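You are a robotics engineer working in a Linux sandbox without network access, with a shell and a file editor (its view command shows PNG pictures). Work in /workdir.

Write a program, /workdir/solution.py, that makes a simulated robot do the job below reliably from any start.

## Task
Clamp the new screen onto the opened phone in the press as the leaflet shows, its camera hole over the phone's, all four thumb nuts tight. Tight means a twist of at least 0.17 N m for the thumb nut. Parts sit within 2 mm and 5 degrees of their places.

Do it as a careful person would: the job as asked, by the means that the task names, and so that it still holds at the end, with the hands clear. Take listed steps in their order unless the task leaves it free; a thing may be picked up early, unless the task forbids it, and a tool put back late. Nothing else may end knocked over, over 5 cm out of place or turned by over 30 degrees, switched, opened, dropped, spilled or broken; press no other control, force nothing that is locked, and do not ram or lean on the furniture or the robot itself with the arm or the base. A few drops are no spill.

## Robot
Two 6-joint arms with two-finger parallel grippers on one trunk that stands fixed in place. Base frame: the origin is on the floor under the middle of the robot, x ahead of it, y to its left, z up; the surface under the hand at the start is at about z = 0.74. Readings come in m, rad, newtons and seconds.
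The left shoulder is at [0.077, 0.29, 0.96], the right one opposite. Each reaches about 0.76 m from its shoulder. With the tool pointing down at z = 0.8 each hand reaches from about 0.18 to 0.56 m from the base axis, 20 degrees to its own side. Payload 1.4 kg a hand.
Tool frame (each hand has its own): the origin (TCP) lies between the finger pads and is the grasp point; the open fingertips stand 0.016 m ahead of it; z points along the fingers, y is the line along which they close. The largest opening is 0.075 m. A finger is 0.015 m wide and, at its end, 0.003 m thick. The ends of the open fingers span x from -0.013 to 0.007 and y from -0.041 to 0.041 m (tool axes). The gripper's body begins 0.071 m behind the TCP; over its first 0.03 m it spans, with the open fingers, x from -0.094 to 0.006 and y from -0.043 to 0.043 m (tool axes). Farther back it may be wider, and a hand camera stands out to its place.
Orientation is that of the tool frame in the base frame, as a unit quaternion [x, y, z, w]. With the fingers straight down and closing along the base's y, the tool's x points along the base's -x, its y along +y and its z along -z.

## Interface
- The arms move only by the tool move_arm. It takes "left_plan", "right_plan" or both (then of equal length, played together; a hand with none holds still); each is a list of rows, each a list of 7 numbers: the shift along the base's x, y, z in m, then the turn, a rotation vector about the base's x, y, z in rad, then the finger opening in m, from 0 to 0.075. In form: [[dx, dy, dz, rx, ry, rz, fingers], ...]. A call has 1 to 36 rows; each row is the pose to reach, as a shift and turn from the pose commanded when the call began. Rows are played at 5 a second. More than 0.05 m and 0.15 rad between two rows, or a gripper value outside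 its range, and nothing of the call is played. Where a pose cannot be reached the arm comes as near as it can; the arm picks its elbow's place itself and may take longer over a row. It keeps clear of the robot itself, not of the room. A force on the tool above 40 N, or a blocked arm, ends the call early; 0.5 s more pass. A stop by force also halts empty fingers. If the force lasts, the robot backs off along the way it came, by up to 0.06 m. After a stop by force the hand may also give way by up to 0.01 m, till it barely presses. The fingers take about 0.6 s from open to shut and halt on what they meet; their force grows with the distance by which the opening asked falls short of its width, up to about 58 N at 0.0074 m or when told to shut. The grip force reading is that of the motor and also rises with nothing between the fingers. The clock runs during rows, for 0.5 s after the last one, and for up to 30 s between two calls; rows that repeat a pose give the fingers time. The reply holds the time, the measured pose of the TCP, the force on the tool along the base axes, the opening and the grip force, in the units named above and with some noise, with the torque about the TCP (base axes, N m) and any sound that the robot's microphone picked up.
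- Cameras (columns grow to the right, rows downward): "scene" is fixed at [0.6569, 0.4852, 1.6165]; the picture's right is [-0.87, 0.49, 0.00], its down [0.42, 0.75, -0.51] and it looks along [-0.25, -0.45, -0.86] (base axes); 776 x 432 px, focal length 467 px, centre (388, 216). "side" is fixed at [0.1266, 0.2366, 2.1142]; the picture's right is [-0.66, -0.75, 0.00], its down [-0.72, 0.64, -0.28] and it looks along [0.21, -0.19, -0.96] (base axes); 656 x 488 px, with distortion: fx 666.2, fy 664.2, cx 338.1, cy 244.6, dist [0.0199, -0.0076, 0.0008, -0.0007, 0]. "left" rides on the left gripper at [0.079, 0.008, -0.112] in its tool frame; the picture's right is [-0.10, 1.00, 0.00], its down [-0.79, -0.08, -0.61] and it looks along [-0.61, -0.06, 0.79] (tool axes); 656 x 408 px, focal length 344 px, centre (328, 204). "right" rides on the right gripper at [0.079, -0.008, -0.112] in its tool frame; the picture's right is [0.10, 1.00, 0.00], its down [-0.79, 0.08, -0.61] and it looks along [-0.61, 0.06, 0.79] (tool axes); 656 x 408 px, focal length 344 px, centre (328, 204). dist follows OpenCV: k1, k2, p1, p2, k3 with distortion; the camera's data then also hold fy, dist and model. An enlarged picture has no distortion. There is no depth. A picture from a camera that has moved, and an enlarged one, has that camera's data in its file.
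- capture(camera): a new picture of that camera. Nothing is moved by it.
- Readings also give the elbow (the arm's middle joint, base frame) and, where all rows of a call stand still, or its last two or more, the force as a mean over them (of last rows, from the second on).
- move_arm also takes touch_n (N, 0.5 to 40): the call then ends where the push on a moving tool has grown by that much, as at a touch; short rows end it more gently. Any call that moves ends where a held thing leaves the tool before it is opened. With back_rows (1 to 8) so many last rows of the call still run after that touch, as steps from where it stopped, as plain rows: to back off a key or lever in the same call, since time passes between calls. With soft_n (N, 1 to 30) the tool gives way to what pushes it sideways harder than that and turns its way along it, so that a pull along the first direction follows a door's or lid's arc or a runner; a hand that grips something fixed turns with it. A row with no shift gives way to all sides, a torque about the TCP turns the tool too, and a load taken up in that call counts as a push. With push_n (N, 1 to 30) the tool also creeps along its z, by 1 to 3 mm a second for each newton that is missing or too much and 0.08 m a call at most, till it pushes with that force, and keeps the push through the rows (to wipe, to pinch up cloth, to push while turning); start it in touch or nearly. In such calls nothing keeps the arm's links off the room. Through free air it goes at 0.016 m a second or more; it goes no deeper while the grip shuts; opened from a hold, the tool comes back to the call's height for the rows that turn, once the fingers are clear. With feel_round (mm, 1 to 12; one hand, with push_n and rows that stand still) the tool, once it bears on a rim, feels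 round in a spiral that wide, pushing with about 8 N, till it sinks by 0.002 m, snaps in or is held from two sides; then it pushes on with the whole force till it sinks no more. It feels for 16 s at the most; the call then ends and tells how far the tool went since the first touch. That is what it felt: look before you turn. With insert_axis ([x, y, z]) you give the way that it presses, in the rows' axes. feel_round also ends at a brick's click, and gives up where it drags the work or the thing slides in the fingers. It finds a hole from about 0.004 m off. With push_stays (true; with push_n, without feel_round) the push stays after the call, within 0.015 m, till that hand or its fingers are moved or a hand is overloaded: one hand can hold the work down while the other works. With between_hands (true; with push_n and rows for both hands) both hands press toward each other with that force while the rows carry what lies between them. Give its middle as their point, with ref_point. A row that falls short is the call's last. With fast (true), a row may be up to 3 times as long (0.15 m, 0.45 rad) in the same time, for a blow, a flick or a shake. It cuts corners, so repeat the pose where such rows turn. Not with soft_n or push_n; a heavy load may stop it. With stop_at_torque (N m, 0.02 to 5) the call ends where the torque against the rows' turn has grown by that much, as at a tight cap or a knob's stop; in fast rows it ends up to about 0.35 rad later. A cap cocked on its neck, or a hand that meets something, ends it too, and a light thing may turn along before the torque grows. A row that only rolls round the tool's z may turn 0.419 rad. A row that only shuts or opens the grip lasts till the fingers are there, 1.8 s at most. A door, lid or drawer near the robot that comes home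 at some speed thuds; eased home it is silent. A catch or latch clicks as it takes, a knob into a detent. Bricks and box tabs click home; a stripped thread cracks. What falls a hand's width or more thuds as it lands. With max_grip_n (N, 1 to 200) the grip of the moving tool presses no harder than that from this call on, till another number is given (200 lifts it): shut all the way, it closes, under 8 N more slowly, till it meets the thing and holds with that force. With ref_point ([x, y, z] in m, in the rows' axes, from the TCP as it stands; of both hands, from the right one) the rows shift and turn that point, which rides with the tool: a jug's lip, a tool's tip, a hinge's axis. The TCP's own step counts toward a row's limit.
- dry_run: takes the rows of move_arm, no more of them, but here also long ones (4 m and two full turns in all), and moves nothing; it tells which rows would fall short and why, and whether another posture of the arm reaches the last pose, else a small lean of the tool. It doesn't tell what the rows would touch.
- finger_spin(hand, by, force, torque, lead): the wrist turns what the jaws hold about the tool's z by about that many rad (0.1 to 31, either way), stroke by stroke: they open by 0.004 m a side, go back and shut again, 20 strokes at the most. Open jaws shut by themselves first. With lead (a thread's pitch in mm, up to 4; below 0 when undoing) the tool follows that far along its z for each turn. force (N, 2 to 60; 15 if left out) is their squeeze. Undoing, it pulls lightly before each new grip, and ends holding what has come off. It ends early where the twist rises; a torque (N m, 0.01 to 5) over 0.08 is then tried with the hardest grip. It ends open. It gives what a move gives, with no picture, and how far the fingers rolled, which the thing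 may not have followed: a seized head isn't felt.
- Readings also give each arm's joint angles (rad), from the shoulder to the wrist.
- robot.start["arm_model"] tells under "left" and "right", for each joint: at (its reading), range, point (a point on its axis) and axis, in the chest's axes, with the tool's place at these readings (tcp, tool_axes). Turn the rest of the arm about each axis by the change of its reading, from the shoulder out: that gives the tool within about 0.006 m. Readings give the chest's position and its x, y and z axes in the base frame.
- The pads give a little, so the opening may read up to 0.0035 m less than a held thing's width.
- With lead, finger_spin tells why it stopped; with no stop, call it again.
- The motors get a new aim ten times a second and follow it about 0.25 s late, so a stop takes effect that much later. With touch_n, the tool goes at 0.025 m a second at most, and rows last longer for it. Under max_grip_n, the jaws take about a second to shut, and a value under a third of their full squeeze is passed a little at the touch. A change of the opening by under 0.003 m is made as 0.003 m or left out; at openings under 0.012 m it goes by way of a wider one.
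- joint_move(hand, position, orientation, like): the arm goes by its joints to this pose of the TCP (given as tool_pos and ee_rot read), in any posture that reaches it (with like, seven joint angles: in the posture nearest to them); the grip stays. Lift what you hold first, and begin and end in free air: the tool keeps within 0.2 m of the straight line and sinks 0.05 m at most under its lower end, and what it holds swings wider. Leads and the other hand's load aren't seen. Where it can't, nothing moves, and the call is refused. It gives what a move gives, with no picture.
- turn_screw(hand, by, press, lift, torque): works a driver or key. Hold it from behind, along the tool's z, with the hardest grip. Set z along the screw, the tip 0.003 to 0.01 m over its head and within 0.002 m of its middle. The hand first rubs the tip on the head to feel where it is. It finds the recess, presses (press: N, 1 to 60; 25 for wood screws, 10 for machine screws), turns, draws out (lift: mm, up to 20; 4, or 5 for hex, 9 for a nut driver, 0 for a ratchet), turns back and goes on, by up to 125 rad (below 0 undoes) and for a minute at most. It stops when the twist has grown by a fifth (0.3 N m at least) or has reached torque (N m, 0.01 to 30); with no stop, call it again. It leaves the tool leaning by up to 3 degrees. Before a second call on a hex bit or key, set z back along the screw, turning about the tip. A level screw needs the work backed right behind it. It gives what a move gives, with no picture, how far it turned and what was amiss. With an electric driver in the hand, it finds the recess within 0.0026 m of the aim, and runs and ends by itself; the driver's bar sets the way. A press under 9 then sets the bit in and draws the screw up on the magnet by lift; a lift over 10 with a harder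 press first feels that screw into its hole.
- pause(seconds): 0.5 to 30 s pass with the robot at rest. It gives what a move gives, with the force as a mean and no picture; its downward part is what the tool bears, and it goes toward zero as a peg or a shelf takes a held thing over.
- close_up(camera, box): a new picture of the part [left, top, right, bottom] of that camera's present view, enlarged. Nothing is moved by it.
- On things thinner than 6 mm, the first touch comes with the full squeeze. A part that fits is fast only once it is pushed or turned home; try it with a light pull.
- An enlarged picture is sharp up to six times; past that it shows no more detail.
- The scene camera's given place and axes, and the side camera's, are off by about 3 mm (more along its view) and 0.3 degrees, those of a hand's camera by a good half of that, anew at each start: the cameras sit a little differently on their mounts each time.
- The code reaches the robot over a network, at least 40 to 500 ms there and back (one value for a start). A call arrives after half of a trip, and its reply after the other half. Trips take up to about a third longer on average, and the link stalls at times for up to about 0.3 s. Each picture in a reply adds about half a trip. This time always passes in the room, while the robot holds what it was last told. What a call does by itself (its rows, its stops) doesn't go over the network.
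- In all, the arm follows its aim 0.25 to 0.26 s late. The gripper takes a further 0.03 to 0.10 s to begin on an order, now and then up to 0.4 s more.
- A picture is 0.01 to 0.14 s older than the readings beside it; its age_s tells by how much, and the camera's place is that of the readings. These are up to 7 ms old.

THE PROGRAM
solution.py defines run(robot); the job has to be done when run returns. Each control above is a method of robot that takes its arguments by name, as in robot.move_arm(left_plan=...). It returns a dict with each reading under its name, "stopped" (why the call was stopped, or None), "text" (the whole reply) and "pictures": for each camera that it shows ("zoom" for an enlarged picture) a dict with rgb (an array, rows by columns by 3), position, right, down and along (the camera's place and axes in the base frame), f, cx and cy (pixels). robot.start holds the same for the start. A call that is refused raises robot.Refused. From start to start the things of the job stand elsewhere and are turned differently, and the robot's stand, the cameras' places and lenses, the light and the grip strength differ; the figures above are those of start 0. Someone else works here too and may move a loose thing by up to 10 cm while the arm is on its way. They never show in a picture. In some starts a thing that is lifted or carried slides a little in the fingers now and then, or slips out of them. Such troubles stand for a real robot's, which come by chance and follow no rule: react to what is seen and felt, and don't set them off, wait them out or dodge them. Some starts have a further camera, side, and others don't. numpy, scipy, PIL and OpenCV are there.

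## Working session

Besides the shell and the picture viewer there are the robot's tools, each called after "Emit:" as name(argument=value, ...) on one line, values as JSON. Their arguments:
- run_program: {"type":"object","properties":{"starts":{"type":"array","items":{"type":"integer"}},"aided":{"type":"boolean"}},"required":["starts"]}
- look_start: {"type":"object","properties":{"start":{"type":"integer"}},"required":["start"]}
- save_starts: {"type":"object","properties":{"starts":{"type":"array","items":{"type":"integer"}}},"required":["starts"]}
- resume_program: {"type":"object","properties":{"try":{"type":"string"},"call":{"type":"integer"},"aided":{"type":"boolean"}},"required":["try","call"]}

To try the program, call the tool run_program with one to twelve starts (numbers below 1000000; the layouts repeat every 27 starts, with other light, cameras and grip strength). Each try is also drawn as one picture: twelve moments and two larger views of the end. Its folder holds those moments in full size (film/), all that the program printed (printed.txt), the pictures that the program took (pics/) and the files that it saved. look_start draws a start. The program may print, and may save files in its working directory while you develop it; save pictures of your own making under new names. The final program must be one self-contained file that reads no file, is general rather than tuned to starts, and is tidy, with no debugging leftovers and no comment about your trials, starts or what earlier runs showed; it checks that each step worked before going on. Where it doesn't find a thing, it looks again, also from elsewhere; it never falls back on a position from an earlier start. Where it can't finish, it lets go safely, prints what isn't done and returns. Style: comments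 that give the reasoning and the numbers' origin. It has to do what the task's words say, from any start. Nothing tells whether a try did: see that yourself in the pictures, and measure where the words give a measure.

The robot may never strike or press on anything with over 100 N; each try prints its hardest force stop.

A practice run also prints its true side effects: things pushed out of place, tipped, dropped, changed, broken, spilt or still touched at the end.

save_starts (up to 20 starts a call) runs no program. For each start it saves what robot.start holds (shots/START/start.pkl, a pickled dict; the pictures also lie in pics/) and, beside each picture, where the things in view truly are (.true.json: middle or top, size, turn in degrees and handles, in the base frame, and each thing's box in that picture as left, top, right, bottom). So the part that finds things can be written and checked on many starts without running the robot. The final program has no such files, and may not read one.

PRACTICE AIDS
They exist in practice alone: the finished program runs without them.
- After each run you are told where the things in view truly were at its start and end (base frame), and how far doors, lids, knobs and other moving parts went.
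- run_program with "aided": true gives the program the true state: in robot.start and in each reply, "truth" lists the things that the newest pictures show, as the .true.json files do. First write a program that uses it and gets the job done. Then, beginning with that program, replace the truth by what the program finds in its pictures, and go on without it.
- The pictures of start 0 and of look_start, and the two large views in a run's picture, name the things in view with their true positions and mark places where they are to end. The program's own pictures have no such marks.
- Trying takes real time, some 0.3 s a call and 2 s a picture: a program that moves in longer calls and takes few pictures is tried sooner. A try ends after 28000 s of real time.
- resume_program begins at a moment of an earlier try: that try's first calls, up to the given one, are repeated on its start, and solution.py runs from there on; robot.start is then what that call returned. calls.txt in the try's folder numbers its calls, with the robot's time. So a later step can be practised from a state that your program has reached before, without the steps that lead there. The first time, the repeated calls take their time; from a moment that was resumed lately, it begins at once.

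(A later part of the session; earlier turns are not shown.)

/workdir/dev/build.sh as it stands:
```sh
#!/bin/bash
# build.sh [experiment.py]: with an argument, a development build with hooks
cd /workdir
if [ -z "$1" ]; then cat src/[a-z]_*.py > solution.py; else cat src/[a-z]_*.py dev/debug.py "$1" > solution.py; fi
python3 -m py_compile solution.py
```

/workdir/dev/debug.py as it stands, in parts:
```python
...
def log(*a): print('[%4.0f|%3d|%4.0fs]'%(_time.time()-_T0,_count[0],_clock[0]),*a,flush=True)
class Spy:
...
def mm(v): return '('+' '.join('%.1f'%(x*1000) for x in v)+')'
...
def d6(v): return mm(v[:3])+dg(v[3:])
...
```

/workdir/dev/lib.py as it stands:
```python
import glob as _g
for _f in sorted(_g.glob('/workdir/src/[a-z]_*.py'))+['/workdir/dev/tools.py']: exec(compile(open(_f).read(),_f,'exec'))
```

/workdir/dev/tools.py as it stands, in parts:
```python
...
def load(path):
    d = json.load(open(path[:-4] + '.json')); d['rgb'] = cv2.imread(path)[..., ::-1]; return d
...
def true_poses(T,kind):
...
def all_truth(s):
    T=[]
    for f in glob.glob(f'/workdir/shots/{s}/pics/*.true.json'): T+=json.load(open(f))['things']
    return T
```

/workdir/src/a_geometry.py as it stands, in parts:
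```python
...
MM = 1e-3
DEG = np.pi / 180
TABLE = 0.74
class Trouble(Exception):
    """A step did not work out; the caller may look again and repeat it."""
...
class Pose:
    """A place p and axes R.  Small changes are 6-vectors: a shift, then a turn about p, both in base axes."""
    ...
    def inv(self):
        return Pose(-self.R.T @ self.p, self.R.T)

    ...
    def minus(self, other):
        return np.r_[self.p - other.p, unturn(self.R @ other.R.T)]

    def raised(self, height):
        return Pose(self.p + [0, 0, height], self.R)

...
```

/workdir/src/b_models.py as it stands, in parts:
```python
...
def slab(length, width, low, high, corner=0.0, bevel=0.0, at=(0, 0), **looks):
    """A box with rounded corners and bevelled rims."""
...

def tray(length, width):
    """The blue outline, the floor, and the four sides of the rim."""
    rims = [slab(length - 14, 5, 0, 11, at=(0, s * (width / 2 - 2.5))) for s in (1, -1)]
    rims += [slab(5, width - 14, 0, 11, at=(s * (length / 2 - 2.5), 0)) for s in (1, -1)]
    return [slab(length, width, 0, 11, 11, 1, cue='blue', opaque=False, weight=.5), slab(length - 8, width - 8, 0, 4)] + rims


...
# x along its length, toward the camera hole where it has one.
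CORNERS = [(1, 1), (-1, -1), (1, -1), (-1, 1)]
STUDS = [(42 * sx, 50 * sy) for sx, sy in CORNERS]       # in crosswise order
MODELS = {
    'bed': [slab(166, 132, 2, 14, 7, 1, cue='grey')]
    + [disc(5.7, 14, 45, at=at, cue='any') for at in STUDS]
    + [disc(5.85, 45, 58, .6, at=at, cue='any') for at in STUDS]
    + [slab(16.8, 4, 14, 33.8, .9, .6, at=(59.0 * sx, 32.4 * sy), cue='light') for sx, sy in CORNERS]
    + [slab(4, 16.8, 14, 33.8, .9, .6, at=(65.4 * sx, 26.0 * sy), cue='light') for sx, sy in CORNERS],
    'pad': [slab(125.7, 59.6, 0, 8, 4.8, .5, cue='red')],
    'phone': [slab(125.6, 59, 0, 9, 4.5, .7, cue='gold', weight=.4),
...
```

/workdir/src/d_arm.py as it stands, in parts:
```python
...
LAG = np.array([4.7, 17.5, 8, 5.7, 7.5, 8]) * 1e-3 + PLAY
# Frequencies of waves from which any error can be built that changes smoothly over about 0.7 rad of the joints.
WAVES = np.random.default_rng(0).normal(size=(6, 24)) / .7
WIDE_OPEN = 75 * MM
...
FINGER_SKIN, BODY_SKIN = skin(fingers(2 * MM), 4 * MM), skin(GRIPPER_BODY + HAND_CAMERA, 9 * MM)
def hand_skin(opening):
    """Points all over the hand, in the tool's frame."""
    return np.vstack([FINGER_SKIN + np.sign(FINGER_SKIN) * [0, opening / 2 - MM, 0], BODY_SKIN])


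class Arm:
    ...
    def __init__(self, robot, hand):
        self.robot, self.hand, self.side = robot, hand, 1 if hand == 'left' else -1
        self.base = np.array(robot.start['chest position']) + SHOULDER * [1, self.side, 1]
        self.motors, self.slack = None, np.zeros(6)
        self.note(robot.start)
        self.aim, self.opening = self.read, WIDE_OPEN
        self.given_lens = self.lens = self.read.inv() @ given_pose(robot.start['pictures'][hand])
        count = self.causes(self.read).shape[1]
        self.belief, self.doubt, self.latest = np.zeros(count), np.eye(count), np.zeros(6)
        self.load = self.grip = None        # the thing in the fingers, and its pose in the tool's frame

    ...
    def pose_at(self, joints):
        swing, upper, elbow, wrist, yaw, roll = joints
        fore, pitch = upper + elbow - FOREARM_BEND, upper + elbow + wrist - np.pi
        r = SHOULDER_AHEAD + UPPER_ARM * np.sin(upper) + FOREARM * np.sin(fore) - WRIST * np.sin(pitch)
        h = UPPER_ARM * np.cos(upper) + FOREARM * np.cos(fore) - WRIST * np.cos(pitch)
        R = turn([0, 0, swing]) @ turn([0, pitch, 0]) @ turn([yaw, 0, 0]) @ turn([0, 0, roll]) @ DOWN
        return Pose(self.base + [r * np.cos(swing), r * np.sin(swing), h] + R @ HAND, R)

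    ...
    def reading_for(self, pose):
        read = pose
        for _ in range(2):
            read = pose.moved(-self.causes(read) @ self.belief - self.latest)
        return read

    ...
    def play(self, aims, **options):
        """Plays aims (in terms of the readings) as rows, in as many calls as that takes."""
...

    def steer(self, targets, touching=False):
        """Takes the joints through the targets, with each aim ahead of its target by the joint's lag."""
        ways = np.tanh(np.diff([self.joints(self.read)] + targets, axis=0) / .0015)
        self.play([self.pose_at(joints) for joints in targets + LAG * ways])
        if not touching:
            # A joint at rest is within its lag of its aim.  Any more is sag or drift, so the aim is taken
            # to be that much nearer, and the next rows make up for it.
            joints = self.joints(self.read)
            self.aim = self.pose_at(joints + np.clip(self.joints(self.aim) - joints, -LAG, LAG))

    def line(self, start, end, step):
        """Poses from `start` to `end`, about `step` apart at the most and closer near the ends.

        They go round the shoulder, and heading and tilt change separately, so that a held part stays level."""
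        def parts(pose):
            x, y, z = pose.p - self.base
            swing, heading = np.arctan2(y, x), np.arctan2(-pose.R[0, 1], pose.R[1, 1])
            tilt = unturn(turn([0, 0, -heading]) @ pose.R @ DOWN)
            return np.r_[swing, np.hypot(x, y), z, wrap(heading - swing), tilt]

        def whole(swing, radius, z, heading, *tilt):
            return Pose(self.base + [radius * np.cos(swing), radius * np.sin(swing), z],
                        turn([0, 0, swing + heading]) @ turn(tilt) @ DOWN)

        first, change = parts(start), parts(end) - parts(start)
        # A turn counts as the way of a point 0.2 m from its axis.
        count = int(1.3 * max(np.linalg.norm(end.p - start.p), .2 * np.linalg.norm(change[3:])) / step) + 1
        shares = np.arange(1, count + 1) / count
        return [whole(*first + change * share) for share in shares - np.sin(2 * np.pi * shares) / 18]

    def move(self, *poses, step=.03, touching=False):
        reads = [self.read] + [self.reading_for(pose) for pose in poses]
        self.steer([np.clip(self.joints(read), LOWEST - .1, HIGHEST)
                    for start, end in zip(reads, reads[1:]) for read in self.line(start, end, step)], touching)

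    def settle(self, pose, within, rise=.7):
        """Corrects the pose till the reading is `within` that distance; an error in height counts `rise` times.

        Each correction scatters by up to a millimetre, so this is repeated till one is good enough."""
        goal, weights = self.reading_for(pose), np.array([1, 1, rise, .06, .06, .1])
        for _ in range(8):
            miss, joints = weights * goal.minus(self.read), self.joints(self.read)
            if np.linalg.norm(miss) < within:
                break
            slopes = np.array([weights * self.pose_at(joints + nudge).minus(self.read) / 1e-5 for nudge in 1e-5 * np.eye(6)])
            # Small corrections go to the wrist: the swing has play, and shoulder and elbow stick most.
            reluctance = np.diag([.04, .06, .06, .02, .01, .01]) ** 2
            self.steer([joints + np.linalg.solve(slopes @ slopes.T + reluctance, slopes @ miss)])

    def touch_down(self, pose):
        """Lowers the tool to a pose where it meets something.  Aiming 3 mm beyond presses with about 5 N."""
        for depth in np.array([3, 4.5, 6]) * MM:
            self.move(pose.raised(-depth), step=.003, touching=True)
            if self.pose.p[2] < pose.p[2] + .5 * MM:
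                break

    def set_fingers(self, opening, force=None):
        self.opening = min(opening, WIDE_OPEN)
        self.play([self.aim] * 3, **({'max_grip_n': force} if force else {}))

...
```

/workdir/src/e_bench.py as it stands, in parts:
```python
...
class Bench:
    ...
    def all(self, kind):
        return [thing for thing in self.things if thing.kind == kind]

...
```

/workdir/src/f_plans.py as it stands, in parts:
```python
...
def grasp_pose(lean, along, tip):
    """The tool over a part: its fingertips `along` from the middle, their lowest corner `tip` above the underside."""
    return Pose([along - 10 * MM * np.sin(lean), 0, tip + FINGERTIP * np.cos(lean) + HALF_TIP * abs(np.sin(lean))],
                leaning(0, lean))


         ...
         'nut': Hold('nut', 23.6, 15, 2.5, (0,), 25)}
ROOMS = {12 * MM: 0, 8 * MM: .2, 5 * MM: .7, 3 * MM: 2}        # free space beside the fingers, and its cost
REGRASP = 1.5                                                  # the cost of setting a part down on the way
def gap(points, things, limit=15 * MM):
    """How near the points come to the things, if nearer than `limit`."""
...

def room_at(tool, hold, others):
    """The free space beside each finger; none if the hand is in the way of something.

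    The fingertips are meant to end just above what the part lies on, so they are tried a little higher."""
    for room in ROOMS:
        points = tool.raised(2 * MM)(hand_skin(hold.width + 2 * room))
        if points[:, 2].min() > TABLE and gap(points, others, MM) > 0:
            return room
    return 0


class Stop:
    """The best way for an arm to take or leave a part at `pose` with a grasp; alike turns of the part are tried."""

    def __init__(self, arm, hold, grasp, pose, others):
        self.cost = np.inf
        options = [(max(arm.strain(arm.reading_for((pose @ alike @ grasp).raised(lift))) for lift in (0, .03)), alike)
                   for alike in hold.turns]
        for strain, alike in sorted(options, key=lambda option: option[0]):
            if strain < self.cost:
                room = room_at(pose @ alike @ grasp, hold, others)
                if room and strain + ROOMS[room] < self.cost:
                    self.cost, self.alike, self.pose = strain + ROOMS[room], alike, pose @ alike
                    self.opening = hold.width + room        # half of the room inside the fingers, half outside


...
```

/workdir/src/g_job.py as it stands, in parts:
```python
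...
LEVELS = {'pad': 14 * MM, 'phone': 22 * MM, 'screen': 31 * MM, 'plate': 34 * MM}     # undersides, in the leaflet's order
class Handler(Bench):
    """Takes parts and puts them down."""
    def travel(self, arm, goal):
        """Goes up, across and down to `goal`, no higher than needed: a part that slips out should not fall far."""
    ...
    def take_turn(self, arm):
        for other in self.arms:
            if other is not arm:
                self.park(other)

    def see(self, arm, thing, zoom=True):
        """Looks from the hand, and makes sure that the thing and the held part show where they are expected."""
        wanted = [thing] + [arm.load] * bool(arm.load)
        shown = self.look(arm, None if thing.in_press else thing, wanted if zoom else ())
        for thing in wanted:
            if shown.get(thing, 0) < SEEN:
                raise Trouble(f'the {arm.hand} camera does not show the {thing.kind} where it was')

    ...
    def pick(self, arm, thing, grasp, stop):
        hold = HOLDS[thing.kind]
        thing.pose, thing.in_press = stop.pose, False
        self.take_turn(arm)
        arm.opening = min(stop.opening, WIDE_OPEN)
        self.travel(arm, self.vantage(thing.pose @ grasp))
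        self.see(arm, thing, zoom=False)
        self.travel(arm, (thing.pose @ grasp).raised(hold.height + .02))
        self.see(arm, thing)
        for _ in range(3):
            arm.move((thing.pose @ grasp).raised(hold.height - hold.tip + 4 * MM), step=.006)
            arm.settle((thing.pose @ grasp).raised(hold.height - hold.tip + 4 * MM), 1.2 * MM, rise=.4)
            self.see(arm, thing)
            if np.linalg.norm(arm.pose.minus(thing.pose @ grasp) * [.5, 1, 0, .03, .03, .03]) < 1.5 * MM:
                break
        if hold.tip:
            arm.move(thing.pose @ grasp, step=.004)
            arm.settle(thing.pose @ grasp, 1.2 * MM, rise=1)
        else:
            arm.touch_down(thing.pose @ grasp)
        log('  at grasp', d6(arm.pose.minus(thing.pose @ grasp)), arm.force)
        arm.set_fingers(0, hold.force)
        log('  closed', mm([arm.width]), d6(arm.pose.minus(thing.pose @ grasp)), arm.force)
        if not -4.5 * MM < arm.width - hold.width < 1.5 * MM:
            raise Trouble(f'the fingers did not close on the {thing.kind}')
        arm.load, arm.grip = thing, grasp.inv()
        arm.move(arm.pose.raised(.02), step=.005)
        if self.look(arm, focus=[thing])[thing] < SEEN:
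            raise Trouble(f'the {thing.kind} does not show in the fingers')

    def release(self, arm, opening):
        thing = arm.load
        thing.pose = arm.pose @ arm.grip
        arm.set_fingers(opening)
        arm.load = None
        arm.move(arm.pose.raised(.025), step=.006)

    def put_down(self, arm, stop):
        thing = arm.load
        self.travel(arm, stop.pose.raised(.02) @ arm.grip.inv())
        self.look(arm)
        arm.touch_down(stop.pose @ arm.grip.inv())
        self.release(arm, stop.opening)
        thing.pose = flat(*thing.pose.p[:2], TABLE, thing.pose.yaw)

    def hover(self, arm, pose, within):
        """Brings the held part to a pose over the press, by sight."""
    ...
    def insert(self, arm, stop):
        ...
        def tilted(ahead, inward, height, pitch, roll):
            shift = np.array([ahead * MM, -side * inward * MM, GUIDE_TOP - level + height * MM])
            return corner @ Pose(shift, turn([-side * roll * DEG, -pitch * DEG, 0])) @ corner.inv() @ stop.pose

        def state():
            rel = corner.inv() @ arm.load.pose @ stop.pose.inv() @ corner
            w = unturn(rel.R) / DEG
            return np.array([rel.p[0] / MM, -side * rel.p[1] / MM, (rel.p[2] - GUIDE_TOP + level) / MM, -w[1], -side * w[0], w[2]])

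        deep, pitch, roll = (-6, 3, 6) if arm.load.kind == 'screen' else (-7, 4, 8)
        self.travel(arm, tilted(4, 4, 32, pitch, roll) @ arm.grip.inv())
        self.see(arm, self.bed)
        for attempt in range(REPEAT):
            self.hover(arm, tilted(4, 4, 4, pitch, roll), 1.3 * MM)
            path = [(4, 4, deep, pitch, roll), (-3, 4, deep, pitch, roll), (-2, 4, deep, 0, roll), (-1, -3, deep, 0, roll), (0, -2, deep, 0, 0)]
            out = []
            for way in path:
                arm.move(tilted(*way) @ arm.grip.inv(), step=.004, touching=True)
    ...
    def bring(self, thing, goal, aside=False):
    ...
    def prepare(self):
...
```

```bash
cd /workdir; python3 - <<'E'
s=open('src/d_arm.py').read()
s=s.replace("self.aim, self.opening = self.read, WIDE_OPEN","self.aim, self.sag, self.opening = self.read, np.zeros(6), WIDE_OPEN")
old=s[s.index("    def steer("):s.index("    def line(")]
new='''    def slopes(self, joints):
        """How the tool's pose changes with each joint."""
        pose = self.pose_at(joints)
        return np.array([self.pose_at(joints + nudge).minus(pose) / 1e-5 for nudge in 1e-5 * np.eye(6)])

    def steer(self, targets, push=None, learning=.4):
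        """Takes the joints through the targets, with each aim ahead of its target by the joint's lag.

        For a `push` (force and torque at the TCP) the aims lie farther on, as far as the joints will yield.
        In free air, what remains of a joint's miss is sag, and `learning` of it is made up for from then on."""
        ways = np.tanh(np.diff([self.joints(self.read)] + targets, axis=0) / .0015)
        yielding = 0 if push is None else self.slopes(targets[-1]) @ push / STIFFNESS
        self.play([self.pose_at(joints) for joints in targets + LAG * ways + self.sag + yielding])
        if push is None:
            miss, stuck = targets[-1] - self.joints(self.read), LAG * (1 - abs(ways[-1]))
            self.sag = self.sag + learning * (miss - np.clip(miss, -stuck, stuck))

'''
s=s.replace(old,new)
s=s.replace("def move(self, *poses, step=.03, touching=False):","def move(self, *poses, step=.03, push=None):").replace("for read in self.line(start, end, step)], touching)","for read in self.line(start, end, step)], push)")
old=s[s.index("        goal, weights = self.reading_for(pose)"):s.index("    def touch_down(")]
new='''        goal, weights, sag = self.reading_for(pose), np.array([1, 1, rise, .06, .06, .1]), self.sag
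        for _ in range(8):
            miss, joints = weights * goal.minus(self.read), self.joints(self.read)
            if np.linalg.norm(miss) < within:
                break
            # Small corrections go to the wrist: the swing has play, and shoulder and elbow stick most.
            slopes, reluctance = weights * self.slopes(joints), np.diag([.04, .06, .06, .02, .01, .01]) ** 2
            self.steer([joints + np.linalg.solve(slopes @ slopes.T + reluctance, slopes @ miss)], learning=.6)
        self.sag = sag + .3 * (self.sag - sag)          # most of what was made up for here was scatter

'''
s=s.replace(old,new)
s=s.replace("# Frequencies of waves","STIFFNESS = np.array([80, 80, 80, 40, 10, 10])               # N m per rad\n# Frequencies of waves")
open('src/d_arm.py','w').write(s)
E
cat > dev/x5.py <<'E'
import pickle
def run(robot):
    B=Handler(Spy(robot)); LOOKLOG[0]=False; B.prepare(); arm=B.arms[0]; B.take_turn(arm)
    log('sag',[a.sag*1e3 for a in B.arms])
    T=B.bed.pose@Pose([-.042,.05,.040])@grasp_pose(20*DEG,0,0); arm.opening=.03
    B.travel(arm,T.raised(.03)); B.see(arm,B.bed); log('sag',arm.sag*1e3); arm.move(T,step=.005); arm.settle(T,.001); arm.set_fingers(0,58)
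    q0=arm.joints(arm.read); data=[]
    for j in range(6):
        for d in (.03,.06,0,-.03,-.06,0):
            arm.play([arm.pose_at(q0+arm.sag+d*np.eye(6)[j])]*5); q=arm.joints(arm.read)
            data.append((j,arm.joints(arm.aim)-q,arm.slopes(q)@np.r_[arm.force,arm.torque],arm.force,arm.read.p))
    for j in range(6):
        lag=np.array([x[1][j] for x in data if x[0]==j]); tau=np.array([x[2][j] for x in data if x[0]==j])
        log(j,'lag',lag*1e3,'tau',np.round(tau*100),'K %.1f'%np.polyfit(lag,tau,1)[0])
    arm.set_fingers(.03); arm.move(T.raised(.05))
E
dev/build.sh dev/x5.py
```

```text
(no output)
```

Emit:
run_program(starts=[0], aided=true)

```text
start 0: the program ran to its end; ended at 121 s after 73 calls; force stops 0; side effects: none; picture: runs/027_start0/film.png
truly, at the start (base frame, m): red press pad middle [0.515, -0.192, 0.748], turned -95.0 degrees; gold opened phone middle [0.535, 0.25, 0.748], turned -84.0 degrees; white-rimmed screen middle [0.53, 0.26, 0.754], turned -175.0 degrees; clear press plate middle [0.525, -0.085, 0.762], turned -95.0 degrees; thumb nut middle [0.426, -0.033, 0.751], turned -95.0 degrees; thumb nut middle [0.421, -0.085, 0.751], turned -95.0 degrees; thumb nut middle [0.416, -0.137, 0.751], turned -95.0 degrees; thumb nut middle [0.411, -0.188, 0.751], turned -95.0 degrees; screen press bed middle [0.51, 0.09, 0.769], turned -90.0 degrees; blue parts tray middle [0.53, 0.296, 0.745], turned -84.0 degrees; blue parts tray middle [0.497, -0.118, 0.745], turned -95.0 degrees
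truly, at the end (base frame, m): red press pad middle [0.515, -0.192, 0.748], turned -95.0 degrees; gold opened phone middle [0.535, 0.25, 0.748], turned -84.0 degrees; white-rimmed screen middle [0.53, 0.26, 0.754], turned -175.0 degrees; clear press plate middle [0.525, -0.085, 0.762], turned -95.0 degrees; thumb nut middle [0.426, -0.033, 0.751], turned -95.0 degrees; thumb nut middle [0.421, -0.085, 0.751], turned -95.0 degrees; thumb nut middle [0.416, -0.137, 0.751], turned -95.0 degrees; thumb nut middle [0.411, -0.188, 0.751], turned -95.0 degrees; screen press bed middle [0.51, 0.09, 0.769], turned -90.0 degrees; blue parts tray middle [0.53, 0.296, 0.745], turned -84.0 degrees; blue parts tray middle [0.497, -0.118, 0.745], turned -95.0 degrees; screen press leaflet middle [0.777, 0.136, 0.873], turned -94.0 degrees
[  18|  8|   6s] judge phone 0.40 (537.1 248.4 3.2)y-173.9 t0.2
[  27| 15|   6s] calibrate left True (-1.5 0.6 -1.0)(-0.1 -0.0 0.1)
[  36| 20|  21s] calibrate right True (-1.7 -0.5 0.4)(-0.0 -0.0 0.0)
[  49| 26|  42s] sag [array([-0.1,  5.2, -9. ,  5.1,  2.5, -1.6]), array([-0. ,  3.6, -3.6,  3.3, -0.4, -2.5])]
[  53| 29|  47s] sag [-0.2 -0.3 -5.8  5.3  2.8 -1.2]
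[ 117| 71| 118s] 0 lag [ 25.4  46.8  -1.4 -24.1 -46.2   4.8] tau [-142. -275.  -26.   75.  291.   39.] K -56.4
[ 117| 71| 118s] 1 lag [ 27.8  52.5  -5.8 -31.7 -60.6  -0.6] tau [-113. -275.  -41.  121.  341.   -3.] K -51.0
[ 117| 71| 118s] 2 lag [ 22.4  17.3 -24.2 -28.7 -42.3   9.5] tau [-154. -205.  106.  140.  299.  -62.] K -69.2
[ 117| 71| 118s] 3 lag [ 12.9  43.6 -14.  -36.6 -55.4   1.7] tau [-13. -41. -30.  -7.  19. -26.] K -5.0
[ 117| 71| 118s] 4 lag [ 29.1  54.1  -3.7 -29.8 -50.6   2.6] tau [-12. -22.  -1.  10.  38.  19.] K -5.1
[ 117| 71| 118s] 5 lag [ 26.8  25.6 -15.7 -23.3 -30.7  15.6] tau [-10.  -8.   6.  10.  10.  -5.] K -3.6
```

```bash
cd /workdir; cat > dev/an12.py <<'E'
exec(open('/workdir/dev/lib.py').read())
for n in list(range(20))+[27,28,29]:
    T=all_truth(n); s=true_poses(T,'screen')[0]; p=true_poses(T,'phone')[0]; r=p.inv()@s; t=true_poses(T,'phone tray')[0]; pt=true_poses(T,'parts tray')[0]; pad=true_poses(T,'pad')[0]; b=true_poses(T,'bed')[0]
    print('%2d bed %.2f %5.2f | scr/ph %4.0f %4.0f y%5.0f z %2.0f-%2.0f t%2d | ph/tray %4.0f %4.0f y%4.0f | scr/tray %4.0f %4.0f | pad/tray %4.0f %4.0f'%(n,*b.p[:2],*r.p[:2]*1e3,r.yaw/DEG,(s.p[2]-TABLE)*1e3,(s.top-TABLE)*1e3,s.true_tilt,*(t.inv()@p).p[:2]*1e3,(t.inv()@p).yaw/DEG,*(t.inv()@s).p[:2]*1e3,*(pt.inv()@pad).p[:2]*1e3))
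E
python3 dev/an12.py
```

```text
 0 bed 0.51  0.09 | scr/ph   -4   10 y  -91 z 13-16 t 0 | ph/tray    0  -46 y   0 | scr/tray   -4  -36 | pad/tray   24  -72
 1 bed 0.51 -0.06 | scr/ph  -58   80 y   72 z 10-16 t 1 | ph/tray   -0  -46 y  -0 | scr/tray  -58   34 | pad/tray   24  -73
 2 bed 0.51 -0.06 | scr/ph   52  110 y -109 z 11-14 t 0 | ph/tray    1  -45 y  -0 | scr/tray   53   65 | pad/tray   25  -72
 3 bed 0.51 -0.06 | scr/ph  -33   40 y   96 z 11-17 t 2 | ph/tray   -0  -46 y   0 | scr/tray  -33   -6 | pad/tray   25  -72
 4 bed 0.51  0.04 | scr/ph  -34   50 y  -66 z 11-17 t 1 | ph/tray    0  -46 y  -0 | scr/tray  -33    4 | pad/tray   25  -72
 5 bed 0.56  0.04 | scr/ph   44  119 y   20 z 11-14 t 0 | ph/tray    0  -46 y   0 | scr/tray   44   73 | pad/tray   25  -72Traceback (most recent call last):
  File "/workdir/dev/an12.py", line 3, in <module>
    T=all_truth(n); s=true_poses(T,'screen')[0]; p=true_poses(T,'phone')[0]; r=p.inv()@s; t=true_poses(T,'phone tray')[0]; pt=true_poses(T,'parts tray')[0]; pad=true_poses(T,'pad')[0]; b=true_poses(T,'bed')[0]
                                                                                                                              ~~~~~~~~~~~~~~~~~~~~~~~~~~^^^
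IndexError: list index out of range
```

```bash
cd /workdir; sed -i "s/for n in list(range(20))+\[27,28,29\]:/for n in list(range(6,20))+[27,28,29]:/; s/t=true_poses(T,'phone tray')\[0\]/t=(true_poses(T,'phone tray')+[p])[0]/; s/pt=true_poses(T,'parts tray')\[0\]/pt=(true_poses(T,'parts tray')+[p])[0]/" dev/an12.py; python3 dev/an12.py
```

```text
 6 bed 0.56 -0.01 | scr/ph  -26   26 y  121 z 13-16 t 0 | ph/tray    0  -46 y   0 | scr/tray  -26  -20 | pad/tray    2 -453
 7 bed 0.51 -0.01 | scr/ph  -45   16 y  -45 z 13-16 t 0 | ph/tray   -0  -46 y   0 | scr/tray  -45  -30 | pad/tray   25  -72
 8 bed 0.56  0.09 | scr/ph   29  -25 y   34 z 13-16 t 0 | ph/tray   -0  -46 y   0 | scr/tray   29  -71 | pad/tray   25  -72
 9 bed 0.56 -0.01 | scr/ph  -21   84 y  -45 z 10-16 t 1 | ph/tray    0  -46 y   0 | scr/tray  -21   38 | pad/tray   25  -73
10 bed 0.51 -0.11 | scr/ph  -68   44 y  103 z 11-17 t 1 | ph/tray    1  -46 y   0 | scr/tray  -67   -2 | pad/tray   25  -72
11 bed 0.56 -0.06 | scr/ph   21  117 y   -9 z  4-21 t11 | ph/tray    1  -46 y   0 | scr/tray   22   71 | pad/tray   25  -71
12 bed 0.56  0.04 | scr/ph   22   75 y  106 z 10-17 t 1 | ph/tray   -1  -46 y   0 | scr/tray   21   29 | pad/tray   25  -71
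13 bed 0.61  0.04 | scr/ph  -65   91 y -135 z 11-14 t 0 | ph/tray    1  -46 y   0 | scr/tray  -65   46 | pad/tray  120 -446
14 bed 0.56 -0.01 | scr/ph  -47   54 y   44 z 11-17 t 1 | ph/tray    1  -45 y  -0 | scr/tray  -46    9 | pad/tray   25  -72
15 bed 0.51  0.04 | scr/ph   54   95 y   79 z  4-21 t 6 | ph/tray  -23  -74 y  -2 | scr/tray   35   19 | pad/tray   25  -72
16 bed 0.51 -0.01 | scr/ph   13   43 y  -18 z 11-17 t 2 | ph/tray    0  -45 y  -0 | scr/tray   13   -2 | pad/tray   26  -71
17 bed 0.56 -0.01 | scr/ph    7   53 y  -12 z 11-17 t 2 | ph/tray   -0  -46 y  -0 | scr/tray    6    7 | pad/tray   26  -71
18 bed 0.56 -0.11 | scr/ph  -35   19 y -172 z 13-16 t 0 | ph/tray   -1  -46 y   0 | scr/tray  -36  -27 | pad/tray  -12 -473
19 bed 0.51  0.04 | scr/ph   15   25 y   47 z 13-16 t 0 | ph/tray   -1  -46 y   0 | scr/tray   15  -21 | pad/tray   25  -72
27 bed 0.51  0.09 | scr/ph   -4   10 y  -91 z 13-16 t 0 | ph/tray    0  -46 y   0 | scr/tray   -4  -36 | pad/tray   24  -72
28 bed 0.51 -0.06 | scr/ph  -58   80 y   72 z 10-16 t 1 | ph/tray   -0  -46 y  -0 | scr/tray  -58   34 | pad/tray   24  -73
29 bed 0.51 -0.06 | scr/ph   52  110 y -109 z 11-14 t 0 | ph/tray    1  -45 y  -0 | scr/tray   53   65 | pad/tray   25  -72
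```

```bash
cd /workdir; python3 - <<'E'
s=open('src/d_arm.py').read()
s=s.replace("STIFFNESS = np.array([80, 80, 80, 40, 10, 10])               # N m per rad","STIFFNESS = np.array([80, 80, 80, 10, 10, 10])               # N m per rad: a newton bends the arm by 3 to 6 mm")
old=s[s.index("        For a `push` (force"):s.index("    def line(")]
new='''        For a `push` (a force at the TCP) the aims go farther, by as much as the joints will yield to it.
        In free air, what remains of a joint's miss is sag, and `learning` of it is made up for from then on."""
        before = self.yielding * (push is not None)
        self.yielding = np.zeros(6) if push is None else self.slopes(targets[-1])[:, :3] @ push / STIFFNESS
        path = np.array([self.joints(self.read)] + targets) + np.linspace(before, self.yielding, len(targets) + 1)
        ways = np.tanh(np.diff(path, axis=0) / .0015)
        self.play([self.pose_at(joints) for joints in path[1:] + LAG * ways + self.sag])
        if push is None:
            miss, stuck = targets[-1] - self.joints(self.read), LAG * (1 - abs(ways[-1]))
            self.sag = self.sag + learning * (miss - np.clip(miss, -stuck, stuck))

'''
s=s.replace(old,new)
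s=s.replace("self.aim, self.sag, self.opening = self.read, np.zeros(6), WIDE_OPEN","self.aim, self.opening = self.read, WIDE_OPEN\n        self.sag, self.yielding = np.zeros(6), np.zeros(6)")
old=s[s.index("    def touch_down("):s.index("    def set_fingers(")]
new='''    def touch_down(self, pose):
        """Lowers the tool to a pose where it meets something, and presses lightly.  True if it got there."""
        self.move(pose, step=.004, push=np.zeros(3))
        for force in (1.5, 3):
            self.move(pose, push=np.array([0, 0, -force]))
            if self.pose.p[2] < pose.p[2] + 1 * MM:
                break
        return self.pose.p[2] < pose.p[2] + 2 * MM

'''
s=s.replace(old,new)
open('src/d_arm.py','w').write(s)

s=open('src/f_plans.py').read()
old=s[s.index("def room_at("):s.index("class Stop:")]
new='''def room_at(tool, hold, others):
    """The free space beside each finger; none if the hand is in the way of something.

    The fingertips are meant to end on what the part lies on, so they are tried a little higher."""
    tool, free = tool.raised(2 * MM), 0
    if tool(BODY_SKIN)[:, 2].min() > TABLE + RIM + 5 * MM:
        for room in ROOMS:
            if gap(tool(hand_skin(hold.width + 2 * room)), [other for other in others if 'tray' not in other.kind], MM) <= 0:
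                break
            free = room
    return free


'''
s=s.replace(old,new)
s=s.replace("ROOMS = {12 * MM: 0, 8 * MM: .2, 5 * MM: .7, 3 * MM: 2}  ","ROOMS = {2 * MM: 2.5, 5 * MM: .7, 8 * MM: .2, 12 * MM: 0}")
open('src/f_plans.py','w').write(s)
s=open('src/b_models.py').read()
s=s.replace("CORNERS = [","RIM = 11 * MM\nCORNERS = [")
open('src/b_models.py','w').write(s)

s=open('src/g_job.py').read()
old=s[s.index("        if hold.tip:\n"):s.index("        arm.move(arm.pose.raised(.02), step=.005)")]
new='''        tool = thing.pose @ grasp
        if hold.tip:
            arm.move(tool, step=.004)
            arm.settle(tool, 1.2 * MM, rise=1)
        else:
            trays = self.all('parts tray') + self.all('phone tray')
            if any(gap(tool.raised(3 * MM)(hand_skin(arm.opening + more * MM)), trays) <= 0 for more in (-6, 0, 6)):
                # A tray's rim is under a finger: the fingers go down to it, then closer to the part, then on.
                arm.move(tool.raised(max(TABLE + RIM - 1.5 * MM - thing.pose.p[2], 0)), step=.004, push=np.zeros(3))
                arm.set_fingers(hold.width + 2 * MM)
                log('  rim', d6(arm.pose.minus(tool)), arm.force)
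            arm.touch_down(tool)
        log('  at grasp', d6(arm.pose.minus(tool)), arm.force)
        arm.set_fingers(0, hold.force)
        log('  closed', mm([arm.width]), d6(arm.pose.minus(tool)), arm.force)
        if not -4.5 * MM < arm.width - hold.width < 1.5 * MM:
            raise Trouble(f'the fingers did not close on the {thing.kind}')
        arm.load, arm.grip = thing, grasp.inv()
        if thing.kind == 'pad':             # it is squeezed narrower, and would else seem farther from the camera
            thing.solids = pad(arm.width / MM + .5)
'''
s=s.replace(old,new)
s=s.replace("        arm.load = None\n","        arm.load, thing.solids = None, MODELS[thing.kind]\n")
s=s.replace("            raise Trouble(f'the {thing.kind} does not show in the fingers')\n","            raise Trouble(f'the {thing.kind} does not show in the fingers')\n        log('  grip', d6(arm.grip.inv().minus(grasp)))\n")
old=s[s.index("        deep, pitch, roll ="):s.index("            arm.touch_down(stop.pose @ arm.grip.inv())\n            self.see")]
new='''        deep, pitch, roll, down = (-2.8, 3, 6, -1.5) if arm.load.kind == 'screen' else (-7, 5, 10, 0)
        self.travel(arm, tilted(9, 4, 32, pitch, roll) @ arm.grip.inv())
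        self.see(arm, self.bed)
        for attempt in range(REPEAT):
            self.hover(arm, tilted(9, 4, 4, pitch, roll), 1.3 * MM)
            path = [((3, 4, deep, pitch, roll), (0, 0, 0)),
                    ((0, 4, deep, pitch, roll), (-1.5, 0, down)),
                    ((0, 4, deep, 0, roll), (-1.2, 0, down)),
                    ((0, 0, deep, 0, roll), (-.6, 1.5, down)),
                    ((0, 0, deep, 0, 0), (-.4, 1.2, down))]
            out = []
            for way, push in path:
                arm.move(tilted(*way) @ arm.grip.inv(), step=.005, push=np.array(push) * [1, side, 1])
                self.see(arm, self.bed)
                out.append(str(state())+' '+str(arm.force))
'''
s=s.replace(old,new)
open('src/g_job.py','w').write(s)
s=open('src/b_models.py').read()
s=s.replace("    'pad': [slab(125.7, 59.6, 0, 8, 4.8, .5, cue='red')],","    'pad': pad(59.6),")
s=s.replace("def tray(length, width):","def pad(width):\n    return [slab(125.7, width, 0, 8, 4.8, .5, cue='red')]\n\n\ndef tray(length, width):")
open('src/b_models.py','w').write(s)
E
cat > dev/x3.py <<'E'
REPEAT=2
def run(robot):
    B=Handler(Spy(robot)); LOOKLOG[0]=False
    try:
        B.prepare()
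        for kind in ('pad','phone','screen'):
            S=B.all('screen')[0]
            if kind=='phone': B.bring(S,B.bed.pose.raised(.031),True)
            th=B.all(kind)[0]; B.bring(th,B.bed.pose.raised(LEVELS[kind])); th.in_press=True
    except Trouble as e: log('TROUBLE',e)
E
dev/build.sh dev/x3.py
```

```text
(no output)
```

Emit:
run_program(starts=[27], aided=true)

```text
start 27: the program ran to its end; ended at 234 s after 210 calls; force stops 0; side effects: none; picture: runs/028_start27/film.png
truly, at the start (base frame, m): red press pad middle [0.515, -0.192, 0.748], turned -95.0 degrees; gold opened phone middle [0.535, 0.25, 0.748], turned -84.0 degrees; white-rimmed screen middle [0.53, 0.26, 0.754], turned -175.0 degrees; clear press plate middle [0.525, -0.085, 0.762], turned -95.0 degrees; thumb nut middle [0.426, -0.033, 0.751], turned -95.0 degrees; thumb nut middle [0.421, -0.085, 0.751], turned -95.0 degrees; thumb nut middle [0.416, -0.137, 0.751], turned -95.0 degrees; thumb nut middle [0.411, -0.188, 0.751], turned -95.0 degrees; screen press bed middle [0.51, 0.09, 0.769], turned -90.0 degrees; blue parts tray middle [0.497, -0.118, 0.745], turned -95.0 degrees; blue parts tray middle [0.53, 0.296, 0.745], turned -84.0 degrees
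truly, at the end (base frame, m): red press pad middle [0.51, 0.09, 0.758], turned -90.0 degrees; gold opened phone middle [0.51, 0.09, 0.766], turned -90.0 degrees; white-rimmed screen middle [0.51, 0.09, 0.772], turned -90.0 degrees; clear press plate middle [0.525, -0.085, 0.762], turned -95.0 degrees; thumb nut middle [0.426, -0.033, 0.751], turned -95.0 degrees; thumb nut middle [0.421, -0.085, 0.751], turned -95.0 degrees; thumb nut middle [0.416, -0.137, 0.751], turned -95.0 degrees; thumb nut middle [0.411, -0.188, 0.751], turned -95.0 degrees; screen press bed middle [0.51, 0.09, 0.769], turned -90.0 degrees; blue parts tray middle [0.497, -0.118, 0.745], turned -95.0 degrees; blue parts tray middle [0.53, 0.296, 0.745], turned -84.0 degrees; screen press leaflet middle [0.777, 0.136, 0.873], turned -94.0 degrees
1 o72 -> (0.31 0.18   60) c 0.0 o72
[ 137| 91| 104s]   at grasp (-0.6 1.1 -0.4)(-0.1 0.0 0.2) [-0.8  1.1  3.6]
[ 139| 92| 106s]   closed (59.1) (-0.6 0.9 -0.5)(-0.1 0.1 0.2) [-0.5  0.6  3.4]
[ 142| 94| 108s]   grip (-1.1 0.1 0.4)(-0.1 -0.1 -0.0)
[ 164|103| 127s] plan phone l lean 20 along   0 hd    6 c 0.0 o71 -> (0.51 0.09    0) c 0.1 o71
[ 177|111| 140s]   at grasp (-0.2 0.2 0.4)(0.1 0.1 -0.0) [ 0.4 -1.3  6.2]
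[ 178|112| 141s]   closed (59.4) (-0.1 -0.0 0.5)(0.1 0.1 -0.0) [-1.2  0.3  4.2]
[ 182|114| 143s]   grip (0.2 0.0 0.6)(0.1 -0.2 0.1)
[ 216|135| 163s] attempt
     [ 3.3  3.6 -5.7  4.8 10.   0.2] [ 0.6 -0.4 -0.2]
     [ 0.   3.5 -7.2  4.9  9.9  0. ] [ 3.2 -0.1 -1.7]
     [-0.4  3.8 -8.5 -0.2  9.9  0.1] [ 0.1  0.2 -1.3]
     [-0.1  1.  -9.1  0.3  9.9 -0.1] [-0.2 -2.4 -1.6]
     [-0.4 -0.4 -8.8 -0.1  0.2 -0.1] [-1.3  0.3 -1.4] 
   end (-0.3 0.2 0.1)(-0.1 0.1 -0.2) [ 0.9 -0.6  1. ] grip (-3.3 0.0 16.8)y-179.9 t159.9
[ 245|152| 179s] attempt
     [ 3.   1.9 -7.1  4.9  9.9  0.1] [ 0.4  0.2 -0.3]
     [ 0.   2.2 -7.2  4.8 10.1 -0. ] [ 2.2  0.6 -1.3]
     [-0.4  3.  -8.5 -0.2  9.9 -0.1] [-0.6  0.1 -1.5]
     [-0.1  0.9 -8.6  0.1  9.9 -0.1] [ 2.5 -3.  -2.3]
     [-0.4 -0.3 -8.3 -0.2  0.2 -0.1] [-2.4  1.6 -1.2] 
   end (-0.1 -0.2 0.1)(-0.2 0.1 -0.1) [-1.6 -0.3  2.1] grip (-3.2 0.0 16.8)y-179.9 t159.9
[ 250|155| 183s]   placed (0.1 -0.1 0.1)(0.1 -0.0 -0.0)
[ 251|155| 183s] plan screen l lean 20 along   0 hd   60 c 0.0 o72 -> (0.51 0.09    0) c 0.1 o72
[ 263|167| 196s]   at grasp (-0.3 -0.2 0.9)(0.0 -0.1 -0.3) [-0.3 -0.7  5.3]
[ 265|168| 198s]   closed (59.1) (-0.3 -0.4 0.9)(-0.2 0.1 -0.2) [-0.2 -1.7  5.5]
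[ 268|170| 200s]   grip (-0.4 -0.0 0.6)(0.0 0.2 -0.3)
[ 301|190| 218s] attempt
     [ 2.7  3.9 -1.   3.1  6.1 -0. ] [ 0.3 -0.5 -0.6]
     [-0.4  3.3 -3.   2.2  5.8 -0.2] [3.1 0.2 0.6]
     [-0.5  3.5 -2.1 -0.4  5.6 -0.1] [-1.  -0.4  1.6]
     [ 0.5 -0.2 -2.7 -0.3  5.5 -0.1] [ 2.7 -2.3  0.5]
     [ 0.5 -0.4 -2.5 -0.4  0.1 -0. ] [-1.1  0.   1.1] 
   end (0.6 0.2 -0.2)(0.1 0.4 0.0) [-0.1 -1.3  3.6] grip (-5.5 -0.0 16.9)y179.8 t157.6
[ 331|207| 231s] attempt
     [ 3.3  2.3 -2.4  2.8  5.9  0.1] [ 1.2 -0.2 -0.7]
     [-0.5  3.6 -2.9  0.4  5.8 -0.4] [ 2.  -0.1  1.9]
     [-0.5  3.7 -2.6  0.2  5.7 -0.4] [-0.7  1.   2.5]
     [-0.5 -0.2 -3.   0.1  5.4 -0.3] [ 1.2 -2.7  0.5]
     [ 0.7 -0.4 -2.4 -0.4  0.1 -0. ] [0.7 0.3 1.6] 
   end (0.8 0.4 0.7)(-0.2 -0.3 -0.0) [-1.7 -0.1  3.4] grip (-6.6 0.0 16.8)y179.8 t154.4
[ 335|210| 234s]   placed (-0.5 0.3 0.2)(0.0 -0.0 -0.1)
```

```bash
cd /workdir; sed -n 3,24p runs/028_start27/printed.txt | cut -c1-150; ls runs/0{08,09,10,11,12,13}_start0 | head -40 | tr '\n' ' '; for r in 012 013; do echo; echo $r; tail -n 32 runs/${r}_start0/printed.txt | cut -c1-170; done | head -50
```

```text
[  40| 25|  29s] plan pad r lean 36 along   0 hd   -5 c 0.2 o68 -> (0.51 0.09    0) c 0.5 o72
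[  50| 33|  39s]   rim (0.9 -1.5 8.1)(-0.4 -0.2 -0.3) [-0.7  0.   1. ]
[  53| 35|  41s]   at grasp (0.0 -0.1 0.3)(0.0 0.0 -0.0) [-0.7 -0.6  5.5]
[  55| 36|  42s]   closed (57.4) (0.1 0.4 0.3)(0.2 -0.0 -0.0) [-1.   0.   3.5]
[  58| 38|  44s]   grip (0.0 0.1 0.9)(-0.2 -0.4 0.0)
[  89| 58|  65s] attempt
     [ 4.   1.5 -8.7  4.8 10.  -0.3] [ 1.1 -0.3 -0.9]
     [  0.4   3.2 -10.1   4.9  10.   -0.2] [ 2.6  0.  -1.9]
     [-0.4  3.5 -9.3  0.2  9.6 -0.3] [-1.  -2.1 -1.6]
     [ -0.3  -0.  -11.1   0.3   9.4  -0.1] [ 0.6  2.2 -1.7]
     [ -0.2  -1.2 -10.7  -0.3   0.6  -0.1] [ 0.3  1.  -1. ] 
   end (0.4 0.4 0.2)(0.4 0.1 0.2) [2.  2.5 5. ] grip (-5.9 0.1 16.6)y-179.9 t143.6
[ 118| 78|  83s] attempt
     [  3.7   0.6 -11.3   5.    9.8  -0.4] [ 2.3  2.6 -1. ]
     [  0.4   0.8 -11.8   4.8   9.6  -0.3] [ 4.7  1.  -2.2]
     [-0.4  2.4 -7.3  0.2  9.8  0.2] [ 0.8 -0.7 -1.1]
     [-0.4 -0.1 -8.3  0.4  9.6 -0.2] [ 2.1  4.  -1.2]
     [-0.1 -1.3 -7.6 -0.   0.  -0.1] [-1.4 -1.   0.1] 
   end (-0.0 -1.2 -0.1)(0.1 0.1 0.1) [-1.  -0.1  0.4] grip (-6.2 0.0 16.8)y-179.9 t143.6
[ 122| 81|  86s]   placed (-1.4 -0.5 0.3)(0.1 -0.1 0.0)
[ 123| 81|  86s] plan screen l lean  0 along  -0 hd   95 c 0.1 o72 -> (0.31 0.18   60) c 0.0 o72
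[ 137| 91| 104s]   at grasp (-0.6 1.1 -0.4)(-0.1 0.0 0.2) [-0.8  1.1  3.6]
runs/008_start0: calls.txt film film.png pics printed.txt solution.py  runs/009_start0: calls.txt film film.png pics printed.txt solution.py  runs/010_start0: calls.txt film film.png pics printed.txt solution.py  runs/011_start0: calls.txt film film.png pics printed.txt solution.py  runs/012_start0: calls.txt film film.png pics printed.txt solution.py  
012
at [0.466  0.1394 0.7983] -0.2 0.0403 [0.2 0.5 0. ] [-0.01 -0.02  0.  ] 0.793 -64.0 0 []
grip [0.466  0.1393 0.7983] -0.2 0.0227 [0.1 0.3 0.6] [0.05 0.   0.  ] 0.793 -65.0 0 []
cmd -9 [0.4665 0.1398 0.7985] -7.8 0.0227 [ 0.6 -0.1  0.6] [-0.21 -0.12  0.1 ] 0.793 -72.0 0 []
cmd -12 [0.4665 0.1399 0.7984] -10.8 0.0227 [0. 0. 1.] [-0.07 -0.03  0.15] 0.793 -75.0 0 []
cmd -15 [0.4665 0.1399 0.7984] -13.4 0.0227 [0.4 0.6 1.5] [-0.26 -0.08  0.17] 0.793 -78.0 0 []
cmd -18 [0.4666 0.1402 0.7984] -16.5 0.0227 [ 0.6 -0.8  1.8] [-0.03  0.08  0.17] 0.793 -81.0 0 []
cmd -21 [0.4666 0.1402 0.7984] -19.2 0.0227 [0.5 0.1 1.6] [-0.09 -0.06  0.16] 0.793 -84.0 0 []
cmd -24 [0.4668 0.1405 0.7983] -22.2 0.0227 [-0.7 -0.9  1.1] [-0.07 -0.07  0.19] 0.793 -87.0 0 []
cmd -27 [0.4669 0.1407 0.7982] -24.9 0.0227 [ 0.6 -0.3 -0.2] [-0.03 -0.07  0.23] 0.793 -89.0 0 []
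cmd -30 [0.467  0.1409 0.7983] -28.1 0.0227 [ 0.8 -0.5  0.2] [-0.02  0.07  0.24] 0.793 -93.0 0 []
cmd -33 [0.4668 0.1412 0.7984] -30.3 0.0227 [ 0.7 -0.9 -0.4] [ 0.13 -0.02  0.38] 0.793 -94.0 0 []
cmd -36 [0.4665 0.1414 0.7984] -32.9 0.0229 [ 0.3 -0.4 -0.9] [-0.07  0.01  0.42] 0.793 -94.0 0 []
cmd -39 [0.4658 0.141  0.7984] -36.3 0.0229 [ 0.1 -0.2  0.1] [-0.1  -0.09  0.33] 0.793 -94.0 0 []
cmd -42 [0.4657 0.1424 0.7986] -39.6 0.0227 [-0.1  0.5  0.4] [-0.13  0.08  0.27] 0.793 -94.0 0 []
cmd -45 [0.4654 0.1426 0.7986] -42.7 0.0227 [0.  0.6 0.2] [-0.12  0.07  0.31] 0.793 -94.0 0 []
cmd -48 [0.4656 0.1427 0.7986] -46.1 0.0225 [-1.6  0.8  0.1] [-0.08  0.04  0.19] 0.793 -94.0 0 []
cmd -51 [0.4654 0.143  0.7984] -48.9 0.0223 [-0.3  0.7 -0.2] [-0.04  0.04  0.26] 0.793 -94.0 0 []
cmd -54 [0.4652 0.1431 0.7985] -51.1 0.0223 [-0.7  0.1  0.3] [-0.06  0.08  0.33] 0.793 -94.0 0 []
cmd -57 [0.4655 0.1438 0.7988] -53.7 0.0223 [-0.2 -0.8 -0.1] [-0.03  0.29  0.38] 0.793 -94.0 0 []
cmd -60 [0.4655 0.1442 0.7989] -56.5 0.0227 [-0.9 -0.3  1. ] [0.02 0.09 0.51] 0.793 -94.0 0 []
cmd -63 [0.4658 0.1446 0.7988] -59.6 0.0227 [-0.2  0.1  0.3] [-0.06  0.2   0.49] 0.793 -94.0 0 []

013
[0.5492 0.2505 1.0794] [-0.0013  0.0015 -0.0006] []
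[0.5505 0.2505 1.0812] [0.3635 0.0126 0.1469] []
```

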